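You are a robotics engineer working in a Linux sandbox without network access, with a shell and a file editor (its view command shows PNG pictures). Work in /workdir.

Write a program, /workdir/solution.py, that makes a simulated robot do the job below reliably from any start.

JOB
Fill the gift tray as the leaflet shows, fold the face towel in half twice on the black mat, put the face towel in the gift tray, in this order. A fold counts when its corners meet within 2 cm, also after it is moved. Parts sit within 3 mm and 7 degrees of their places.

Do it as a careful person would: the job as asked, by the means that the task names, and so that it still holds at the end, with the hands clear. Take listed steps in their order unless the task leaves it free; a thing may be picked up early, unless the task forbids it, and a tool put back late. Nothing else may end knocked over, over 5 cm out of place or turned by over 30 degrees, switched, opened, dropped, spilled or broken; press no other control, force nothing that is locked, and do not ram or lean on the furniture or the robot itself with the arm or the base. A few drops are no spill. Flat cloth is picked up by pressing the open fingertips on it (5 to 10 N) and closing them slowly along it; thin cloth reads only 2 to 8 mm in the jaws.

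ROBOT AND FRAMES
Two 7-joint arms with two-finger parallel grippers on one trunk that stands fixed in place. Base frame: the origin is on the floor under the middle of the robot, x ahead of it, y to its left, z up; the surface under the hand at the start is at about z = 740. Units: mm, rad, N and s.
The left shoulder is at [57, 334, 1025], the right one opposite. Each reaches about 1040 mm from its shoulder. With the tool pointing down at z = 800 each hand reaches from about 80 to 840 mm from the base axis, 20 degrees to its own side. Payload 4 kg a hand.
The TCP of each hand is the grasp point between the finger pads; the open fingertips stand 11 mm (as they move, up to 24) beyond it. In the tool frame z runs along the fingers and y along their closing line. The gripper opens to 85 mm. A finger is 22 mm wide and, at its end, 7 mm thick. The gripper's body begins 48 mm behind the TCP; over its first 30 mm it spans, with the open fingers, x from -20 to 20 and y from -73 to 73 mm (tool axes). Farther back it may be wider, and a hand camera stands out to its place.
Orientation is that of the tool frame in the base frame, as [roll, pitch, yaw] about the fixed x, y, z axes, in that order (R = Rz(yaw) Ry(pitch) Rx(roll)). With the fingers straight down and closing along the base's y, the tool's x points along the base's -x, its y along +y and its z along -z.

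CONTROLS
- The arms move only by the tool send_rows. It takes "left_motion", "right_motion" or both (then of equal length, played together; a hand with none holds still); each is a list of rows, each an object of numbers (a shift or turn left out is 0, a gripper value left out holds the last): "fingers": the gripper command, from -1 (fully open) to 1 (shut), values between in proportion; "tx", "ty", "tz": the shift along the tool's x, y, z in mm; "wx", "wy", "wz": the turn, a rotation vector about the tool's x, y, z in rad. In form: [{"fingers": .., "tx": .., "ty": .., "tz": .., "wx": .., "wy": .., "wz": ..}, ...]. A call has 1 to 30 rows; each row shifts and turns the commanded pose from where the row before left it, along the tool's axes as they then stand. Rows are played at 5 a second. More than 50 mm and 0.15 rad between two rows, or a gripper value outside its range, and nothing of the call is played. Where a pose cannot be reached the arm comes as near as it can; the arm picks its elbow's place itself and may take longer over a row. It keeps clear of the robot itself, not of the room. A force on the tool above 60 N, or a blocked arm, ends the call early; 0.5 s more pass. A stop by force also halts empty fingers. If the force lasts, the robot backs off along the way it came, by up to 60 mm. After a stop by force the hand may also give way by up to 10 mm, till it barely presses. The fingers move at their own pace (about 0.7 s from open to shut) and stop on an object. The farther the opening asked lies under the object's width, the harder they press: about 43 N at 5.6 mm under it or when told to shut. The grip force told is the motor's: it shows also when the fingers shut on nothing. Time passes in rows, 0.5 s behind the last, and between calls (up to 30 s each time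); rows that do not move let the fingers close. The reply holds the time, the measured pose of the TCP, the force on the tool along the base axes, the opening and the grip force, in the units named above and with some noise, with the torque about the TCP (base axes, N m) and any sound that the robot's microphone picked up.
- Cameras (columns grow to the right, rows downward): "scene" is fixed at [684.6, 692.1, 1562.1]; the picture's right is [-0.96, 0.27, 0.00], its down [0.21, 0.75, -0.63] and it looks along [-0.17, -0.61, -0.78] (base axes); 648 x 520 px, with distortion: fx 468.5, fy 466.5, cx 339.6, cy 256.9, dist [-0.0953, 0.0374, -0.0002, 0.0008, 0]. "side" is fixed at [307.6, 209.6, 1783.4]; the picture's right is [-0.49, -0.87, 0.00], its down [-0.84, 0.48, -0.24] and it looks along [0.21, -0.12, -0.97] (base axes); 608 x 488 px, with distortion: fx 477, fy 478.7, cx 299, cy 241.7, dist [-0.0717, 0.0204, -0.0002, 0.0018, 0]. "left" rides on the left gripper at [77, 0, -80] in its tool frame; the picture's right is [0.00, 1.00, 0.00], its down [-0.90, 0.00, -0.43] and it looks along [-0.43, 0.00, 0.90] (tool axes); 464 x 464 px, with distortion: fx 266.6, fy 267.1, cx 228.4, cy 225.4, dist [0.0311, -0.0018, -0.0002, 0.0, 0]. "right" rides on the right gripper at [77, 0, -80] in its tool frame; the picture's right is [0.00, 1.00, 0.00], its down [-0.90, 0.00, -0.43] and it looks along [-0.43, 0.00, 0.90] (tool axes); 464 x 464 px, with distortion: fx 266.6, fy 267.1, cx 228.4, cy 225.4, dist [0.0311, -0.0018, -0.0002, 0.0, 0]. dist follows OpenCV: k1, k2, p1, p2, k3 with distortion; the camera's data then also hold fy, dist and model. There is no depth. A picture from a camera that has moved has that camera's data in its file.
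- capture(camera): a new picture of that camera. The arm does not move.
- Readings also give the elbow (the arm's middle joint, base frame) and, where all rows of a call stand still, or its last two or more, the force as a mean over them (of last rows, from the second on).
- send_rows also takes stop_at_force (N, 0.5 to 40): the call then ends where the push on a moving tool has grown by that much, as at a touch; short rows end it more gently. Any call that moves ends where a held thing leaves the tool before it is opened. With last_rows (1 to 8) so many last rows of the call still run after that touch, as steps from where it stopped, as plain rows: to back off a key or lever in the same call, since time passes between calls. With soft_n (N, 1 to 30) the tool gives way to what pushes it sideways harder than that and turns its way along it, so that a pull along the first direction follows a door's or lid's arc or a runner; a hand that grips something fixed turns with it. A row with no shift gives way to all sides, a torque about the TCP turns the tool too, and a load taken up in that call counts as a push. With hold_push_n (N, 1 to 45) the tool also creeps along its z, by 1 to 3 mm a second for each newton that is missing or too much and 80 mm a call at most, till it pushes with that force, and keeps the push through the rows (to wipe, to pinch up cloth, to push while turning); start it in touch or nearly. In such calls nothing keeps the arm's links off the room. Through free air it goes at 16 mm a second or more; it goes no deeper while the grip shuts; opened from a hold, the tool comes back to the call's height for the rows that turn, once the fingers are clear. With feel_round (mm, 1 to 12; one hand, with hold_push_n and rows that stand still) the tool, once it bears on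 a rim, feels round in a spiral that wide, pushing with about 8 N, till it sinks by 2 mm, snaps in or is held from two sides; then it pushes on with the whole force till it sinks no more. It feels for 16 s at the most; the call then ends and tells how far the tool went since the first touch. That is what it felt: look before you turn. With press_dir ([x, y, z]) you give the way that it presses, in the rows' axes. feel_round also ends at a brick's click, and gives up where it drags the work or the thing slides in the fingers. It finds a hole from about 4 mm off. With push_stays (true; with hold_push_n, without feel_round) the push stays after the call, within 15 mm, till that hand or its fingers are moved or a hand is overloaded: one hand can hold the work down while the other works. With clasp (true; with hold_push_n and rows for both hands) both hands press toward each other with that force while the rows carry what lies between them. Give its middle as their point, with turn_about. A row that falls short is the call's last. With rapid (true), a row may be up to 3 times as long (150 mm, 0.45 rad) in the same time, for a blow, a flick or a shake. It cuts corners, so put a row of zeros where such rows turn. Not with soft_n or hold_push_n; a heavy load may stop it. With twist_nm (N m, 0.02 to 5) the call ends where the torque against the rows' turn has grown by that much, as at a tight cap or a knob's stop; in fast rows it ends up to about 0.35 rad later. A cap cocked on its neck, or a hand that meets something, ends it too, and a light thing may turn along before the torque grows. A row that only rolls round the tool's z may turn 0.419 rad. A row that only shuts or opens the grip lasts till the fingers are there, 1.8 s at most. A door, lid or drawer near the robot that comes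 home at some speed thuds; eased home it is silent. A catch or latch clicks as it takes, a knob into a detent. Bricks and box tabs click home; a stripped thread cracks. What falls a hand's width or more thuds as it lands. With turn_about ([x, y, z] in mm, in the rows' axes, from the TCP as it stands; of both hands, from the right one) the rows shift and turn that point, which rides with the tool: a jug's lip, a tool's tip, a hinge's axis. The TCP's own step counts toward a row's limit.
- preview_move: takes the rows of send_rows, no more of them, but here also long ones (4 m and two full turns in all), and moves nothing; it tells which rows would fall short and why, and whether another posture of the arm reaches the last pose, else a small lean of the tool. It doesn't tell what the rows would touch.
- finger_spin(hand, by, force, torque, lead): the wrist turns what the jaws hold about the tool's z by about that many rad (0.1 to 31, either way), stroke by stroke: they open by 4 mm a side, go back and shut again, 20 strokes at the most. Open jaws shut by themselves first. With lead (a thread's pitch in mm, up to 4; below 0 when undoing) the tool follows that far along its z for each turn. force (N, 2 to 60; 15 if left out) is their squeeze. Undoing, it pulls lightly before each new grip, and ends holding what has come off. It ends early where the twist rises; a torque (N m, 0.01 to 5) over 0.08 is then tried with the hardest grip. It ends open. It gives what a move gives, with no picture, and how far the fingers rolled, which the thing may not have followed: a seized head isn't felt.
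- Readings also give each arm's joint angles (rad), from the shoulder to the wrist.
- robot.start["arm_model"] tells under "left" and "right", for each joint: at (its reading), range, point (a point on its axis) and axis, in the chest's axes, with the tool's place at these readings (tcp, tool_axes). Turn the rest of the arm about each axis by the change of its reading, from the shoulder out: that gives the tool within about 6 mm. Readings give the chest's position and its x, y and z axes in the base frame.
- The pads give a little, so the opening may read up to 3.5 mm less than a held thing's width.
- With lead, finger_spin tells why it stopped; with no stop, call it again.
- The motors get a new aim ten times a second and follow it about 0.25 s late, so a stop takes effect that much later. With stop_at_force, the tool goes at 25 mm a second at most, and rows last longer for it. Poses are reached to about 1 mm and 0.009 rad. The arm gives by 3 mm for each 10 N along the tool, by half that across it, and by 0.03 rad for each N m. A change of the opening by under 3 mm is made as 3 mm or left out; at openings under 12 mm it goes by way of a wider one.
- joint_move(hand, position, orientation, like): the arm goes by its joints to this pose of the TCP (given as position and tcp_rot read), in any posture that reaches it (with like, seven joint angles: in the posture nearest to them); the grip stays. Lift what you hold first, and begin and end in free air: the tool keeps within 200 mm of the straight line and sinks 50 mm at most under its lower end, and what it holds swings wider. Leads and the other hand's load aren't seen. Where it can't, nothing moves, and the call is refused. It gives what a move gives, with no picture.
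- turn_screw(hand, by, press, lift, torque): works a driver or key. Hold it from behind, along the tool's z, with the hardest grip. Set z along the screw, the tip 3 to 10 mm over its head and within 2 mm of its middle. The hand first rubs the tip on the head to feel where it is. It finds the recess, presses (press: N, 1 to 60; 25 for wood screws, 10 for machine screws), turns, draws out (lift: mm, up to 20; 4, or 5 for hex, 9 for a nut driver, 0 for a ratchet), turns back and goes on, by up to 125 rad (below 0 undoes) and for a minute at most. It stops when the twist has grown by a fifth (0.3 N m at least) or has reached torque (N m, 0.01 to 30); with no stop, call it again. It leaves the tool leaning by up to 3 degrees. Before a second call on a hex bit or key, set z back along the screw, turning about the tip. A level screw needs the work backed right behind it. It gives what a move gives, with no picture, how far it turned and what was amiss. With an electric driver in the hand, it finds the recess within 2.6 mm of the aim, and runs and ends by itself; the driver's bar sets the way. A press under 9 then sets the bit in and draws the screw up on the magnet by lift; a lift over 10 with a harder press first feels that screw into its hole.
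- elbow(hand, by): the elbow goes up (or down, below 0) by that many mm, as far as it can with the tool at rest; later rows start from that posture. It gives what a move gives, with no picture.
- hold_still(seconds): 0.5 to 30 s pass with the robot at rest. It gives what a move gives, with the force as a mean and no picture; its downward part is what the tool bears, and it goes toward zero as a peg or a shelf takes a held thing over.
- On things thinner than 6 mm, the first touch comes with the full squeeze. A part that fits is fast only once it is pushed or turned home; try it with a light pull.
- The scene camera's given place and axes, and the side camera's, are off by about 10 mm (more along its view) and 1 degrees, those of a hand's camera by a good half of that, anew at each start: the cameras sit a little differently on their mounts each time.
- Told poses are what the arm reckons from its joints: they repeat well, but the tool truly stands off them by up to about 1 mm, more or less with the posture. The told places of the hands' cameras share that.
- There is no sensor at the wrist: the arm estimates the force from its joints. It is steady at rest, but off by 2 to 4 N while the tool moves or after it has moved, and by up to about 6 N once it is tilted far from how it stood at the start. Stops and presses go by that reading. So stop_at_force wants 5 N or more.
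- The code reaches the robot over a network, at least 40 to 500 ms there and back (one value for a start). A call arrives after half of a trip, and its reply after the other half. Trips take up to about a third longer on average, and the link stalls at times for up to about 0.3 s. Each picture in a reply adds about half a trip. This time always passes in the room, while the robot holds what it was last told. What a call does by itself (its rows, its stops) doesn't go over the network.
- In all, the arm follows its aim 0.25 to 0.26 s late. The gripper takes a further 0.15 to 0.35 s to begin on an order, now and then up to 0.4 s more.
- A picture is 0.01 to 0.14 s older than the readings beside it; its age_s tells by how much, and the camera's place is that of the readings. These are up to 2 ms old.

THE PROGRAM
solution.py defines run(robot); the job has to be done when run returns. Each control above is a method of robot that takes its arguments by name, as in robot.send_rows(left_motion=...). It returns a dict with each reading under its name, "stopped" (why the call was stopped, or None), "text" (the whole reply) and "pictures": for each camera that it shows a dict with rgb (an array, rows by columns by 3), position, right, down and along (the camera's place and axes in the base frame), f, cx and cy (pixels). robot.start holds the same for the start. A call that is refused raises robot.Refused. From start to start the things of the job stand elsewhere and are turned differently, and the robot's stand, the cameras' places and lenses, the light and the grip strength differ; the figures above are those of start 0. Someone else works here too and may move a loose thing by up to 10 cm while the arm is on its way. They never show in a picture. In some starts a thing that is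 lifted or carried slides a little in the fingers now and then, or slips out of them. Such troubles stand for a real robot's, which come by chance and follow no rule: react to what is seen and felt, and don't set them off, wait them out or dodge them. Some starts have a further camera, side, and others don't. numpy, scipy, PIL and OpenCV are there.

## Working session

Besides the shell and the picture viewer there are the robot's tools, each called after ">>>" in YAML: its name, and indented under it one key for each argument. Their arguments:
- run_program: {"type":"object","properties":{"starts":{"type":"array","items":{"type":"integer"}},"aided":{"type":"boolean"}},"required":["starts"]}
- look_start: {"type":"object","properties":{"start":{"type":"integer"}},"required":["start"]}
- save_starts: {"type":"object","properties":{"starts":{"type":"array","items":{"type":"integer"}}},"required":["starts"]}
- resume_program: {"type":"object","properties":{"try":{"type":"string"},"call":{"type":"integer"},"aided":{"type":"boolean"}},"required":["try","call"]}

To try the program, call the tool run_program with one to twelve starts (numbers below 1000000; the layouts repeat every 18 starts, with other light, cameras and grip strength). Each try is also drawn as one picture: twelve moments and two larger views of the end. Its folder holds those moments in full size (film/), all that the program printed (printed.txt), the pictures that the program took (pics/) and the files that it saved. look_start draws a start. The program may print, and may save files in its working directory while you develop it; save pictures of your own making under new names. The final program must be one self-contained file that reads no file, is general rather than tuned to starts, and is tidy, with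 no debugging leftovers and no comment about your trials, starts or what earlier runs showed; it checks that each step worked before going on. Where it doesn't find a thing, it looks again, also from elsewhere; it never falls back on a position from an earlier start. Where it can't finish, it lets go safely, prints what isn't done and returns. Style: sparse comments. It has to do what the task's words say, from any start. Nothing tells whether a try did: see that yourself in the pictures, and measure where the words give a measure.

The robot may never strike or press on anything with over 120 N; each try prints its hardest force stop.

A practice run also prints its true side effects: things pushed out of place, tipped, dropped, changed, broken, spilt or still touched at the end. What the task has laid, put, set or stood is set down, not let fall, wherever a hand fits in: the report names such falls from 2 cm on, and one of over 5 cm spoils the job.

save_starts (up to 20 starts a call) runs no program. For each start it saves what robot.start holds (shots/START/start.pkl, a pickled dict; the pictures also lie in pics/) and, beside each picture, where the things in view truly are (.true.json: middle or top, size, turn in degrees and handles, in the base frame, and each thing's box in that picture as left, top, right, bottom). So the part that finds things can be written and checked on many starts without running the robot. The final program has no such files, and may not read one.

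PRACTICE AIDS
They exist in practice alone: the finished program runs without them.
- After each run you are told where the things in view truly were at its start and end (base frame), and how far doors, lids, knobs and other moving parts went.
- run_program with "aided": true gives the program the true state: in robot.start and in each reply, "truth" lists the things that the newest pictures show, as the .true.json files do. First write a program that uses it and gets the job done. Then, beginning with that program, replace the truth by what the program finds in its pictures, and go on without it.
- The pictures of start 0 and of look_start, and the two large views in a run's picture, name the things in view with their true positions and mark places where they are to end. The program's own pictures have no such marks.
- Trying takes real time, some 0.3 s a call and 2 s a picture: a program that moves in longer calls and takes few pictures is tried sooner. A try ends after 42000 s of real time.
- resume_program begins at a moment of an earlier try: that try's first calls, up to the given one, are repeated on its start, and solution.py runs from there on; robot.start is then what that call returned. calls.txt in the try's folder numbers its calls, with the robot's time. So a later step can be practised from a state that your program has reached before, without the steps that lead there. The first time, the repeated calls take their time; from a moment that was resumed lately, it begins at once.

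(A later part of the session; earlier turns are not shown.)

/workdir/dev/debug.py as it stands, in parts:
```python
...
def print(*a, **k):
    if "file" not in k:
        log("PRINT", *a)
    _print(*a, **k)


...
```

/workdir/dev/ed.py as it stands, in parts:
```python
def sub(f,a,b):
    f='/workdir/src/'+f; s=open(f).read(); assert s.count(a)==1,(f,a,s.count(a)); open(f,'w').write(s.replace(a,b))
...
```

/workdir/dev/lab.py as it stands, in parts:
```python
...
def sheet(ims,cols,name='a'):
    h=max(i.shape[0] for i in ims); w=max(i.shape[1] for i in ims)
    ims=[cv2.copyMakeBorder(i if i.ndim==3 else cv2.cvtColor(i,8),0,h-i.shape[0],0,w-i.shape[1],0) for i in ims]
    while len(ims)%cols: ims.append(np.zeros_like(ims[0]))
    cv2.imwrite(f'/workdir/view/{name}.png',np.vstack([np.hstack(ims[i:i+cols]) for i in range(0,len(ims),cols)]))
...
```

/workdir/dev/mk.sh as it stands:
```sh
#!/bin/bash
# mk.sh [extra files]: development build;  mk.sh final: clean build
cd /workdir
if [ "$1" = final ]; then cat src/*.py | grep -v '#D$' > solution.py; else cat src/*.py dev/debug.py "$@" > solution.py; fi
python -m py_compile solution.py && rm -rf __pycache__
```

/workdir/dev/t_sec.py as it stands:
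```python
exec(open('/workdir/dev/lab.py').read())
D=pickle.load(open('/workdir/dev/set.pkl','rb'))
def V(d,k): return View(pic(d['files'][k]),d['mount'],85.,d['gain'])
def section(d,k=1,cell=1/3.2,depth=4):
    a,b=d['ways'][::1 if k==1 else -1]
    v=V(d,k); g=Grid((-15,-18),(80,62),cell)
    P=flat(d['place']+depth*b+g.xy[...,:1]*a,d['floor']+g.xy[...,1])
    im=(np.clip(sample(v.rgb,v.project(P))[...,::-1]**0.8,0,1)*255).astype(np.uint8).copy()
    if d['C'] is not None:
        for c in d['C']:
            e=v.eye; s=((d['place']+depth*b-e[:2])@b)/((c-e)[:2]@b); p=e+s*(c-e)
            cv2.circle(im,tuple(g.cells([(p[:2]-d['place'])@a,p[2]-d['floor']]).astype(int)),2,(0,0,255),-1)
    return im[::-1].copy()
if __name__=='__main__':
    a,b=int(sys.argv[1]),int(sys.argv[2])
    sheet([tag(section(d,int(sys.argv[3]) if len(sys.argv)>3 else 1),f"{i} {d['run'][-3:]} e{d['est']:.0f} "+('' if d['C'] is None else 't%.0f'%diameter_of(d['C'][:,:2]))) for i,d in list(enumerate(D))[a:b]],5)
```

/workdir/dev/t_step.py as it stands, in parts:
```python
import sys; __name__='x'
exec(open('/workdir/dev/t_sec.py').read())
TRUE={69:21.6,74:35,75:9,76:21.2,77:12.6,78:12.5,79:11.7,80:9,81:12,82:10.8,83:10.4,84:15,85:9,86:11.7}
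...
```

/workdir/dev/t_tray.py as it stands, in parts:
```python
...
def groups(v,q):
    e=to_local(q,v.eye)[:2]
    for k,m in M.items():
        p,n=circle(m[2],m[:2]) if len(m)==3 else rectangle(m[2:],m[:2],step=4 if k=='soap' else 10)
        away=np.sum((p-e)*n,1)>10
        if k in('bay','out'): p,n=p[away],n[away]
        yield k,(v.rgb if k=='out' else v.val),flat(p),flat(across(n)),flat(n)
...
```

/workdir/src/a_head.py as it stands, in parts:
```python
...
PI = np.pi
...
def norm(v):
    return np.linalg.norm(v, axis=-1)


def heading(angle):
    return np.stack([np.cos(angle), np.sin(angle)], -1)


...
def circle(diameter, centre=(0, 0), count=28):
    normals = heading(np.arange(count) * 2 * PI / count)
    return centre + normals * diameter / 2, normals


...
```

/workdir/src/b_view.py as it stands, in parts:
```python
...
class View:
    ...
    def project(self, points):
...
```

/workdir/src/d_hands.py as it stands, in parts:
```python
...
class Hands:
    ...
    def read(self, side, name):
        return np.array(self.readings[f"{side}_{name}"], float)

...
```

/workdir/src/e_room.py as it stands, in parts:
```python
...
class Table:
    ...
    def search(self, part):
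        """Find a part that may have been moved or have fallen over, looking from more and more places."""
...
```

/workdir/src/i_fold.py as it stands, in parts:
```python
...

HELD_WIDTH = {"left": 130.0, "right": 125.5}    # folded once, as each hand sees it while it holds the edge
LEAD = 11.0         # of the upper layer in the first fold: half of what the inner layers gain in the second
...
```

View /workdir/view/a.png

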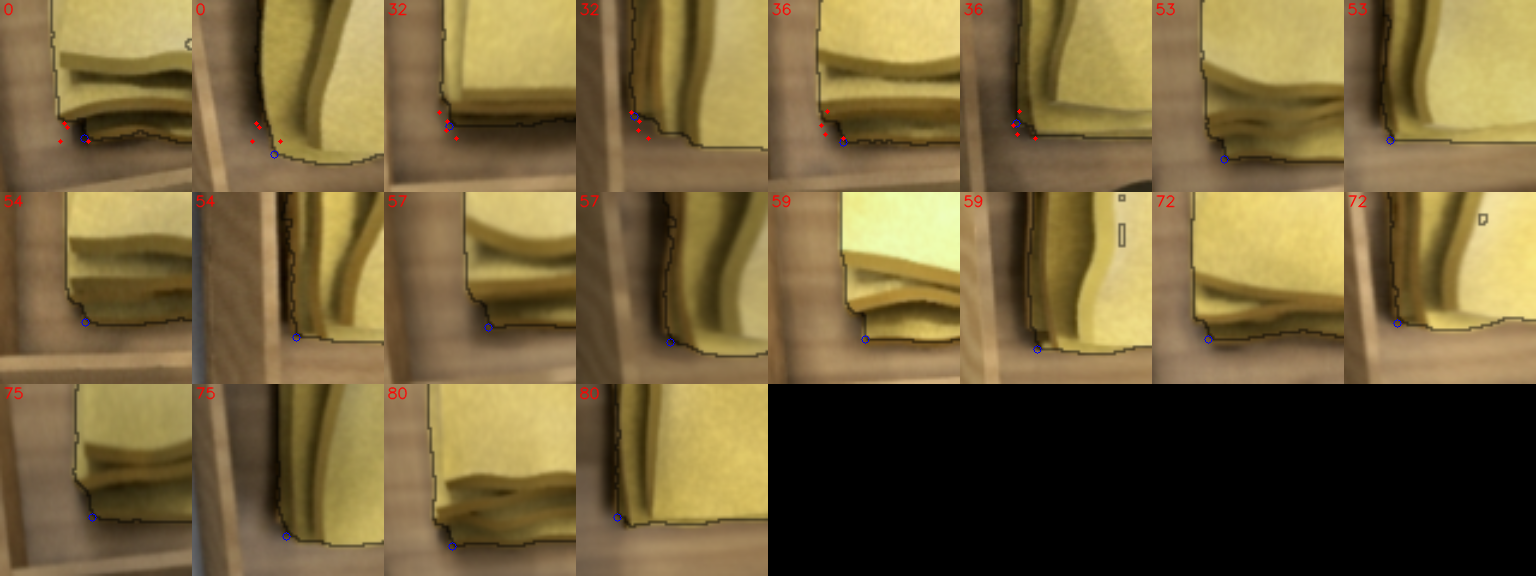

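```bash
cd /workdir && python - <<'EOF'
import sys; __name__='x'
exec(open('/workdir/dev/t_sec.py').read())
d=D[76]; C=np.array([[711,-216,756],[707,-205,778],[709,-221,751],[706,-200,751.]])
ims=[]
for k in range(3):
    v=V(d,k); u=v.project(C); c=u.mean(0)
    im=cv2.resize(cv2.getRectSubPix(cv2.imread(d['files'][k]),(130,130),(float(c[0]),float(c[1]))),None,fx=4,fy=4,interpolation=cv2.INTER_CUBIC)
    for p,n in zip(u,'3412'): q=tuple(((p-c)*4+260).astype(int)); cv2.circle(im,q,3,(0,0,255),-1); cv2.putText(im,n,q,0,0.6,(255,0,0),1)
    ims.append(im)
sheet(ims,3)
X=np.array([(d['C'][:,:2]-d['C'][:,:2].mean(0))@d['ways'].T for d in D if d['C'] is not None])
print(np.median(X,0).round(1).tolist(), X.std(0).round(1).tolist())
E={220:(86,[[716,-317,753],[710,-324,748],[710,-323,770],[713,-324,759]]),221:(109,[[711,-216,756],[707,-205,778],[709,-221,750.9],[706,-200,751]]),222:(79,[[643,-304,754],[647,-304,748],[639,-302,771],[651,-306,757]]),223:(43,[[601,-392,762],[590,-398,775],[592,-399,752],[600,-397,755]]),224:(-107,[[332,-233,750],[326,-237,756],[332,-239,762],[336,-243,768]]),225:(87,[[558,-356,766],[563,-360,760],[565,-358,754],[558,-364,748]]),226:(-164,[[544,-109,774],[540,-104,763],[536,-103,754],[547,-108,750]]),227:(-13,[[506,-344,761],[511,-339,775],[506,-337,750],[510,-347,751]]),228:(-171,[[435,-139,763],[431,-140,777],[439,-143,751],[429,-140,754]]),229:(-139,[[536,-26,770],[539,-19,756],[527,-28,754],[538,-28,751]]),230:(143,[[570,-124,767],[573,-123,760],[566,-118,755],[568,-127,750]]),231:(142,[[583,-280,754],[581,-288,750],[579,-286,774],[587,-278,759]])}
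Y=[]
for s,(a,c) in E.items():
    c=np.array(c,float); c=c[np.argsort(c[:,2])][:,:2]; a=np.deg2rad(a); Y.append((c-c.mean(0))@np.array([heading(a+PI/2),heading(a)]).T)
Y=np.array(Y); print(np.median(Y,0).round(1).tolist(), Y.std(0).round(1).tolist()); print((Y[:,1]-Y[:,0])[:,1].round()); print((X[:,1]-X[:,0])[:,1].round())
EOF
grep -h -E "STRIP|PACKET" runs/04[34]_*/log.txt | sed -E 's/ +/ /g' | awk '{$1="";print}' | head -40
```

```text
[[2.2, -2.1], [-3.0, 2.1], [-2.0, -1.8], [2.3, 1.4]] [[4.1, 4.2], [3.5, 3.4], [2.4, 2.8], [4.3, 4.2]]
[[3.0, -3.9], [-3.2, 3.6], [-2.1, -1.3], [3.0, 0.9]] [[2.0, 2.7], [1.9, 3.0], [2.1, 3.4], [2.2, 2.7]]
[ 7. 21. -1.  7.  6.  6.  9.  6.  9.  8.  7.  3.]
[  6.   1.   1.   4.   7.   2.   3.   7.   4.  12.   4.   7.   8.  13. -21.   4.   8.   1.  -5.   2.   6.   5.   2.   5.   4.   5.  11.   4.   7.   4.  13.   3.   4.   1.   3.   6.   5.   4.   4.
   3.   6.   8.  -6.   5.   0.  14.   1.  -9.   1.  15.  -9.]
 STRIP [130.27 371.42] 358.49 [124.96 126.3 ] 0.95 R (8 -4 20) L (-2 -9 12)
 PACKET [134.3 184.24] 180.79 [129.07 131.12] 0.93 [416 -27 745] (1 -4 7) (-2 -12 12) (-4 -1 23) MAX 12
 PACKET [133.86 179.3 ] 174.75 [132.35 122.72] 0.93 [ 549 -105 750] (6 -6 6) (1 -4 12) (11 -3 22) MAX 11
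 STRIP [129.87 369.71] 361.5 [125.53 125.5 ] 0.96 R (6 -6 13) L (1 -11 16)
 PACKET [131.27 184.76] 181.73 [128.66 128.11] 0.95 [462 -14 746] (5 -5 4) (3 -8 10) (0 3 24) MAX 11
 PACKET [132.88 182.29] 178.21 [129.66 131. ] 0.95 [ 503 -335 751] (5 -9 4) (3 -6 11) (6 -2 25) MAX 10
 STRIP [130.12 373.72] 360.55 [126.14 122.9 ] 0.94 R (6 -6 21) L (-1 -10 13)
 PACKET [129.8 184.88] 181.43 [128.15 128.25] 0.97 [294 -66 745] (0 -6 7) (-2 -8 13) (-4 4 19) MAX 12
 PACKET [132.46 177.33] 176.21 [130.44 128.87] 0.97 [ 430 -133 751] (2 -5 5) (-1 -3 11) (0 3 21) MAX 9
 STRIP [130.34 370.69] 361.58 [124.4 127.66] 0.94 R (5 -7 16) L (-9 -10 9)
 PACKET [130.32 185.01] 183.75 [126.45 128.06] 0.96 [453 64 745] (3 -7 5) (-2 -8 11) (3 0 22) MAX 9
 PACKET [134.61 178.78] 176.06 [129.51 125.21] 0.94 [533 -19 750] (5 -5 5) (1 -1 13) (16 -3 21) MAX 16
 STRIP [131.35 371.28] 361.06 [121.75 127.68] 0.93 R (7 -5 14) L (-8 -11 4)
 PACKET [129.6 184. ] 182.22 [126.4 129.59] 0.96 [452 69 745] (3 -5 6) (-4 -8 12) (1 0 18) MAX 9
 PACKET [132.24 177.68] 175.4 [129.04 128.35] 0.96 [533 -22 750] (4 -10 5) (-2 -7 13) (11 -6 18) MAX 13
 STRIP [128.19 370.29] 361.69 [124.82 124.8 ] 0.96 R (4 -8 10) L (-2 -7 15)
 PACKET [129.81 183.58] 181.98 [126.42 126.65] 0.96 [450 70 745] (4 -6 5) (-1 -9 10) (-2 5 21) MAX 14
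 PACKET [134.75 179.71] 172.17 [131.6 131.52] 0.94 [521 -11 751] (5 11 5) (2 8 11) (0 22 28) MAX 22
 STRIP [132.47 367.05] 360.09 [123.73 125.86] 0.94 R (8 -5 10) L (-2 -9 7)
 PACKET [132.01 180.79] 179.27 [126.91 130.96] 0.96 [464 71 746] (6 -6 5) (0 -5 11) (0 3 25) MAX 11
 PACKET [135.29 178.25] 176.28 [132.02 131.04] 0.96 [529 -18 751] (11 -10 2) (8 -8 10) (14 -8 25) MAX 16
 STRIP [126.4 370.06] 361.92 [122.14 123.47] 0.96 R (2 -6 5) L (1 -12 13)
 STRIP [128.08 363.49] 352.58 [122.85 122.83] 0.95 R (1 -7 5) L (-1 -11 11)
 PACKET [135.52 186.92] 183.01 [133.32 130.64] 0.94 [435 70 745] (3 -6 4) (-9 -10 7) (-10 1 27) MAX 14
 PACKET [135.34 178.3 ] 176.66 [133.63 133.98] 0.97 [517 -22 751] (4 -6 2) (-10 -1 9) (-7 0 24) MAX 15
 STRIP [129.04 373.16] 362.08 [125. 123.91] 0.95 R (5 -11 15) L (-1 -15 11)
 PACKET [132.17 184.7 ] 181.16 [129.58 130.73] 0.96 [290 34 745] (3 -10 6) (-2 -11 11) (-6 -4 20) MAX 11
 PACKET [135.3 182.95] 179.03 [134.03 128.12] 0.94 [ 566 -137 750] (7 -10 4) (-2 -8 10) (-1 -6 19) MAX 12
 STRIP [129.6 371.88] 358.4 [125.03 129.59] 0.95 R (2 -6 15) L (-3 -10 7)
 PACKET [131.2 184.91] 182.33 [128. 129.84] 0.96 [ 360 -123 745] (0 -6 7) (-1 -9 13) (-2 0 21) MAX 9
 PACKET [134.1 180.32] 175.49 [131.7 127.22] 0.95 [ 584 -280 750] (4 -7 6) (3 -4 14) (13 -4 20) MAX 13
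 STRIP [130.46 367.28] 360.07 [124.75 123.55] 0.95 R (10 -4 9) L (4 -16 7)
 PACKET [134.16 185.51] 181.03 [130.39 131.11] 0.95 [451 -29 747] (8 -4 5) (-3 -7 14) (-8 1 22) MAX 17
 PACKET [180.44 136.35] 178.48 [134.19 134.26] 0.96 [ 443 -237 751] (13 -8 3) (-1 -8 10) (-6 -2 20) MAX 20
 STRIP [129.22 374.59] 363.21 [125.65 126.43] 0.94 R (6 -9 17) L (-4 -9 12)
 PACKET [129.32 183.52] 182.05 [126.88 127.99] 0.97 [435 -34 745] (2 -8 7) (-5 -7 11) (-3 2 18) MAX 11
 PACKET [179.23 133.21] 177.28 [126.81 130.97] 0.95 [ 439 -237 749] (3 -7 4) (-6 -6 10) (-5 -1 19) MAX 10
 STRIP [131.05 373.81] 362.91 [124.98 126.57] 0.94 R (3 -6 19) L (-7 -12 10)
 PACKET [131.63 184.63] 182.64 [128.84 129.64] 0.95 [397 14 745] (-1 -6 6) (-10 -8 12) (-8 -3 21) MAX 13
 PACKET [134.34 175.84] 174.34 [132.4 131.7] 0.97 [ 545 -342 748] (4 -3 6) (-4 0 12) (-7 4 20) MAX 13
```

View /workdir/view/a.png

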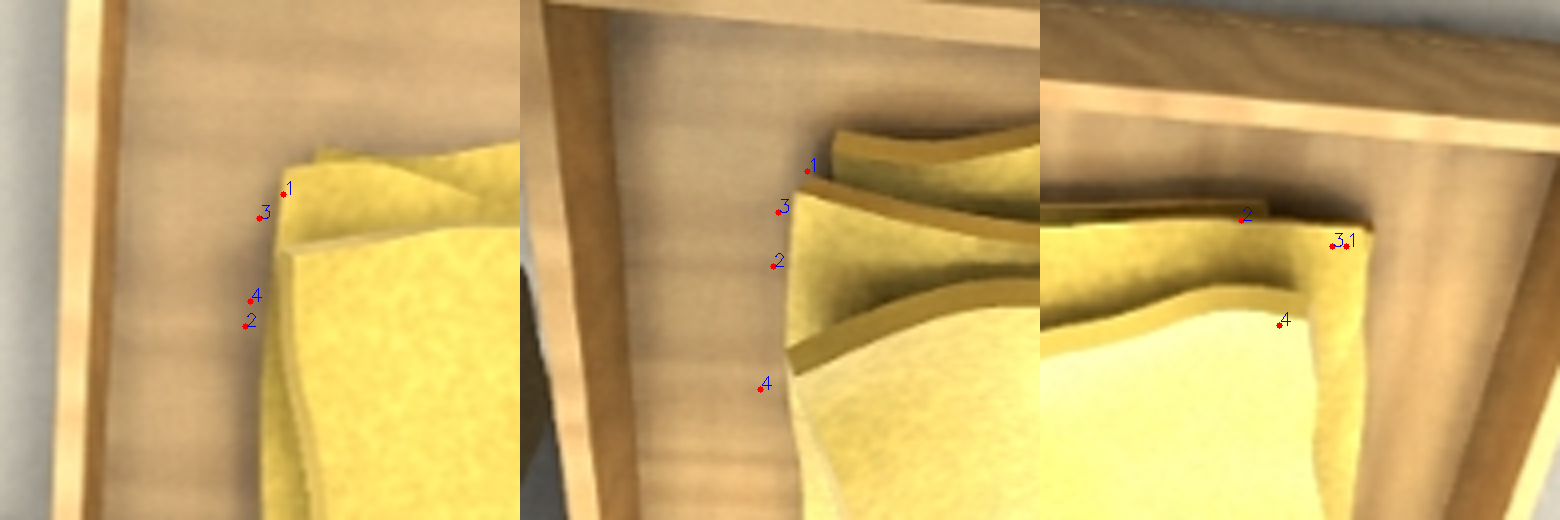

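```bash
cd /workdir && python - <<'EOF'
import glob,re,numpy as np
R=[]
for f in sorted(glob.glob('runs/04[234]_*/log.txt')):
    cur=[];row=None
    for l in open(f):
        m=re.search(r'creep \[([^\]]*)\]',l)
        if m and len(m[1].split())==2: cur.append(list(map(float,m[1].split())))
        if ' skew ' in l: cur=[]
        m=re.search(r'STRIP.*\] [\d.]+ \[([^\]]*)\].* R \((\S+) (\S+) (\S+)\) L \((\S+) (\S+) (\S+)\)',l)
        if m and cur: row=[len(cur),*cur[0],*cur[-1],*map(float,m[1].split()),*map(float,m.groups()[1:])]; R.append(row); cur=[]
        m=re.search(r'PACKET.*\] \((\S+) (\S+) \S+\) \((\S+) (\S+) \S+\) \((\S+) (\S+) \S+\) MAX (\d+)',l)
        if m and row is not None: row.append(list(map(float,m.groups())))
A=np.array([r[:13] for r in R]); np.set_printoptions(precision=1,suppress=True,linewidth=200)
print(len(A),'n firstL firstR lastL lastR w w Rx Ry Rz Lx Ly Lz'); 
for p in (5,25,50,75,95): print(np.nanpercentile(A,p,0))
for name,B in (('mat',np.array([r[13] for r in R if len(r)>13])),('tray',np.array([r[-1] for r in R if len(r)>14]))):
    print(name,len(B))
    for p in (5,25,50,75,95): print(np.percentile(B,p,0))
ok=np.isfinite(A).all(1)&(abs(A[:,7])<20); print(np.polyfit(A[ok,4],A[ok,7],1),np.corrcoef(A[ok,4],A[ok,7])[0,1], np.polyfit(A[ok,3],A[ok,10],1))
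from itertools import product
P=np.concatenate([np.zeros((len(B),1,2)),B[:,:6].reshape(-1,3,2)],1)
def sc(dr,dl,lead,db,dy):
    Q=P+[[0,0],[dr,lead],[dl+db,-lead+dy],[db,dy]]; d=np.linalg.norm(Q[:,:,None]-Q[:,None],axis=-1).max((1,2)); return round(np.minimum(d,25).mean(),2),int((d>15).sum()),int((d>19).sum())
print(sc(0,0,0,0,0),sc(-3,0,0,0,0),sc(-5,0,0,0,0))
print(sorted((sc(*x),x) for x in product((0,-3,-5),(0,2,4),(-2,0,2,4),(-4,-2,0,2),(-4,-2,0,2)))[:6])
EOF
```

```text
67 n firstL firstR lastL lastR w w Rx Ry Rz Lx Ly Lz
[  2.   -2.8   9.6  -3.8  -1.2 121.8 123.2  -4.  -11.    4.3  -9.  -15.7   4.3]
[  3.   -0.4  17.4  -0.8   0.  124.  124.4   2.   -8.    9.   -4.  -13.    8. ]
[  3.    2.5  22.    0.    1.8 125.  125.1   5.   -6.   15.   -1.  -11.   11. ]
[  3.    5.6  31.5   0.    2.1 126.3 126.6   6.5  -4.   17.    1.   -9.   14. ]
[  3.   33.6  45.4   6.9   4.8 128.  129.3   9.7  -1.   20.    6.4  -3.3  17.7]
mat 63
[ -5.9 -10.   -9.9 -13.  -12.   -6.9   9. ]
[  0.  -8.  -5. -11.  -6.  -2.  11.]
[ 3. -6. -2. -9. -3.  2. 13.]
[ 4.5 -3.   2.  -7.   0.   4.5 15. ]
[ 7.9  0.   5.  -4.   3.9  8.9 18. ]
tray 52
[ -1.8 -10.9  -8.9 -12.4 -10.9  -9.4   9. ]
[ 2.8 -8.  -2.  -7.  -2.  -5.  11. ]
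[ 4.  -6.   1.5 -5.   3.5  0.  13. ]
[ 7.  -2.8  3.  -2.8  9.2  6.  16. ]
[13.   6.   6.9  4.1 13.4 16.9 20.9]
[-0.8  5.5] -0.50266151780322 [-0.5 -1.7]
(np.float64(14.06), 19, 5) (np.float64(13.45), 18, 4) (np.float64(13.28), 19, 4)
[((np.float64(12.69), 16, 4), (-5, 4, 0, -4, 0)), ((np.float64(12.72), 16, 4), (-5, 2, 0, -4, 0)), ((np.float64(12.74), 16, 4), (-5, 4, 0, -4, -2)), ((np.float64(12.75), 16, 4), (-5, 2, 0, -4, -2)), ((np.float64(12.85), 17, 4), (-5, 2, 0, -2, 0)), ((np.float64(12.86), 18, 6), (-5, 4, 2, -4, 2))]
```

```bash
cd /workdir && python - <<'EOF'
exec(open('/workdir/dev/ed.py').read())
sub('i_fold.py','"right": 125.5}','"right": 123.5}')
EOF
dev/mk.sh final && python dev/lint.py; python dev/t_mock.py | grep -cE "True"; diff keep/final_053.py solution.py; cp solution.py keep/final_054.py
```

```text
lines 2282 long []
once []
undefined set()
7
2078c2078
< HELD_WIDTH = {"left": 130.0, "right": 125.5}    # folded once, as each hand sees it while it holds the edge
---
> HELD_WIDTH = {"left": 130.0, "right": 123.5}    # folded once, as each hand sees it while it holds the edge
```

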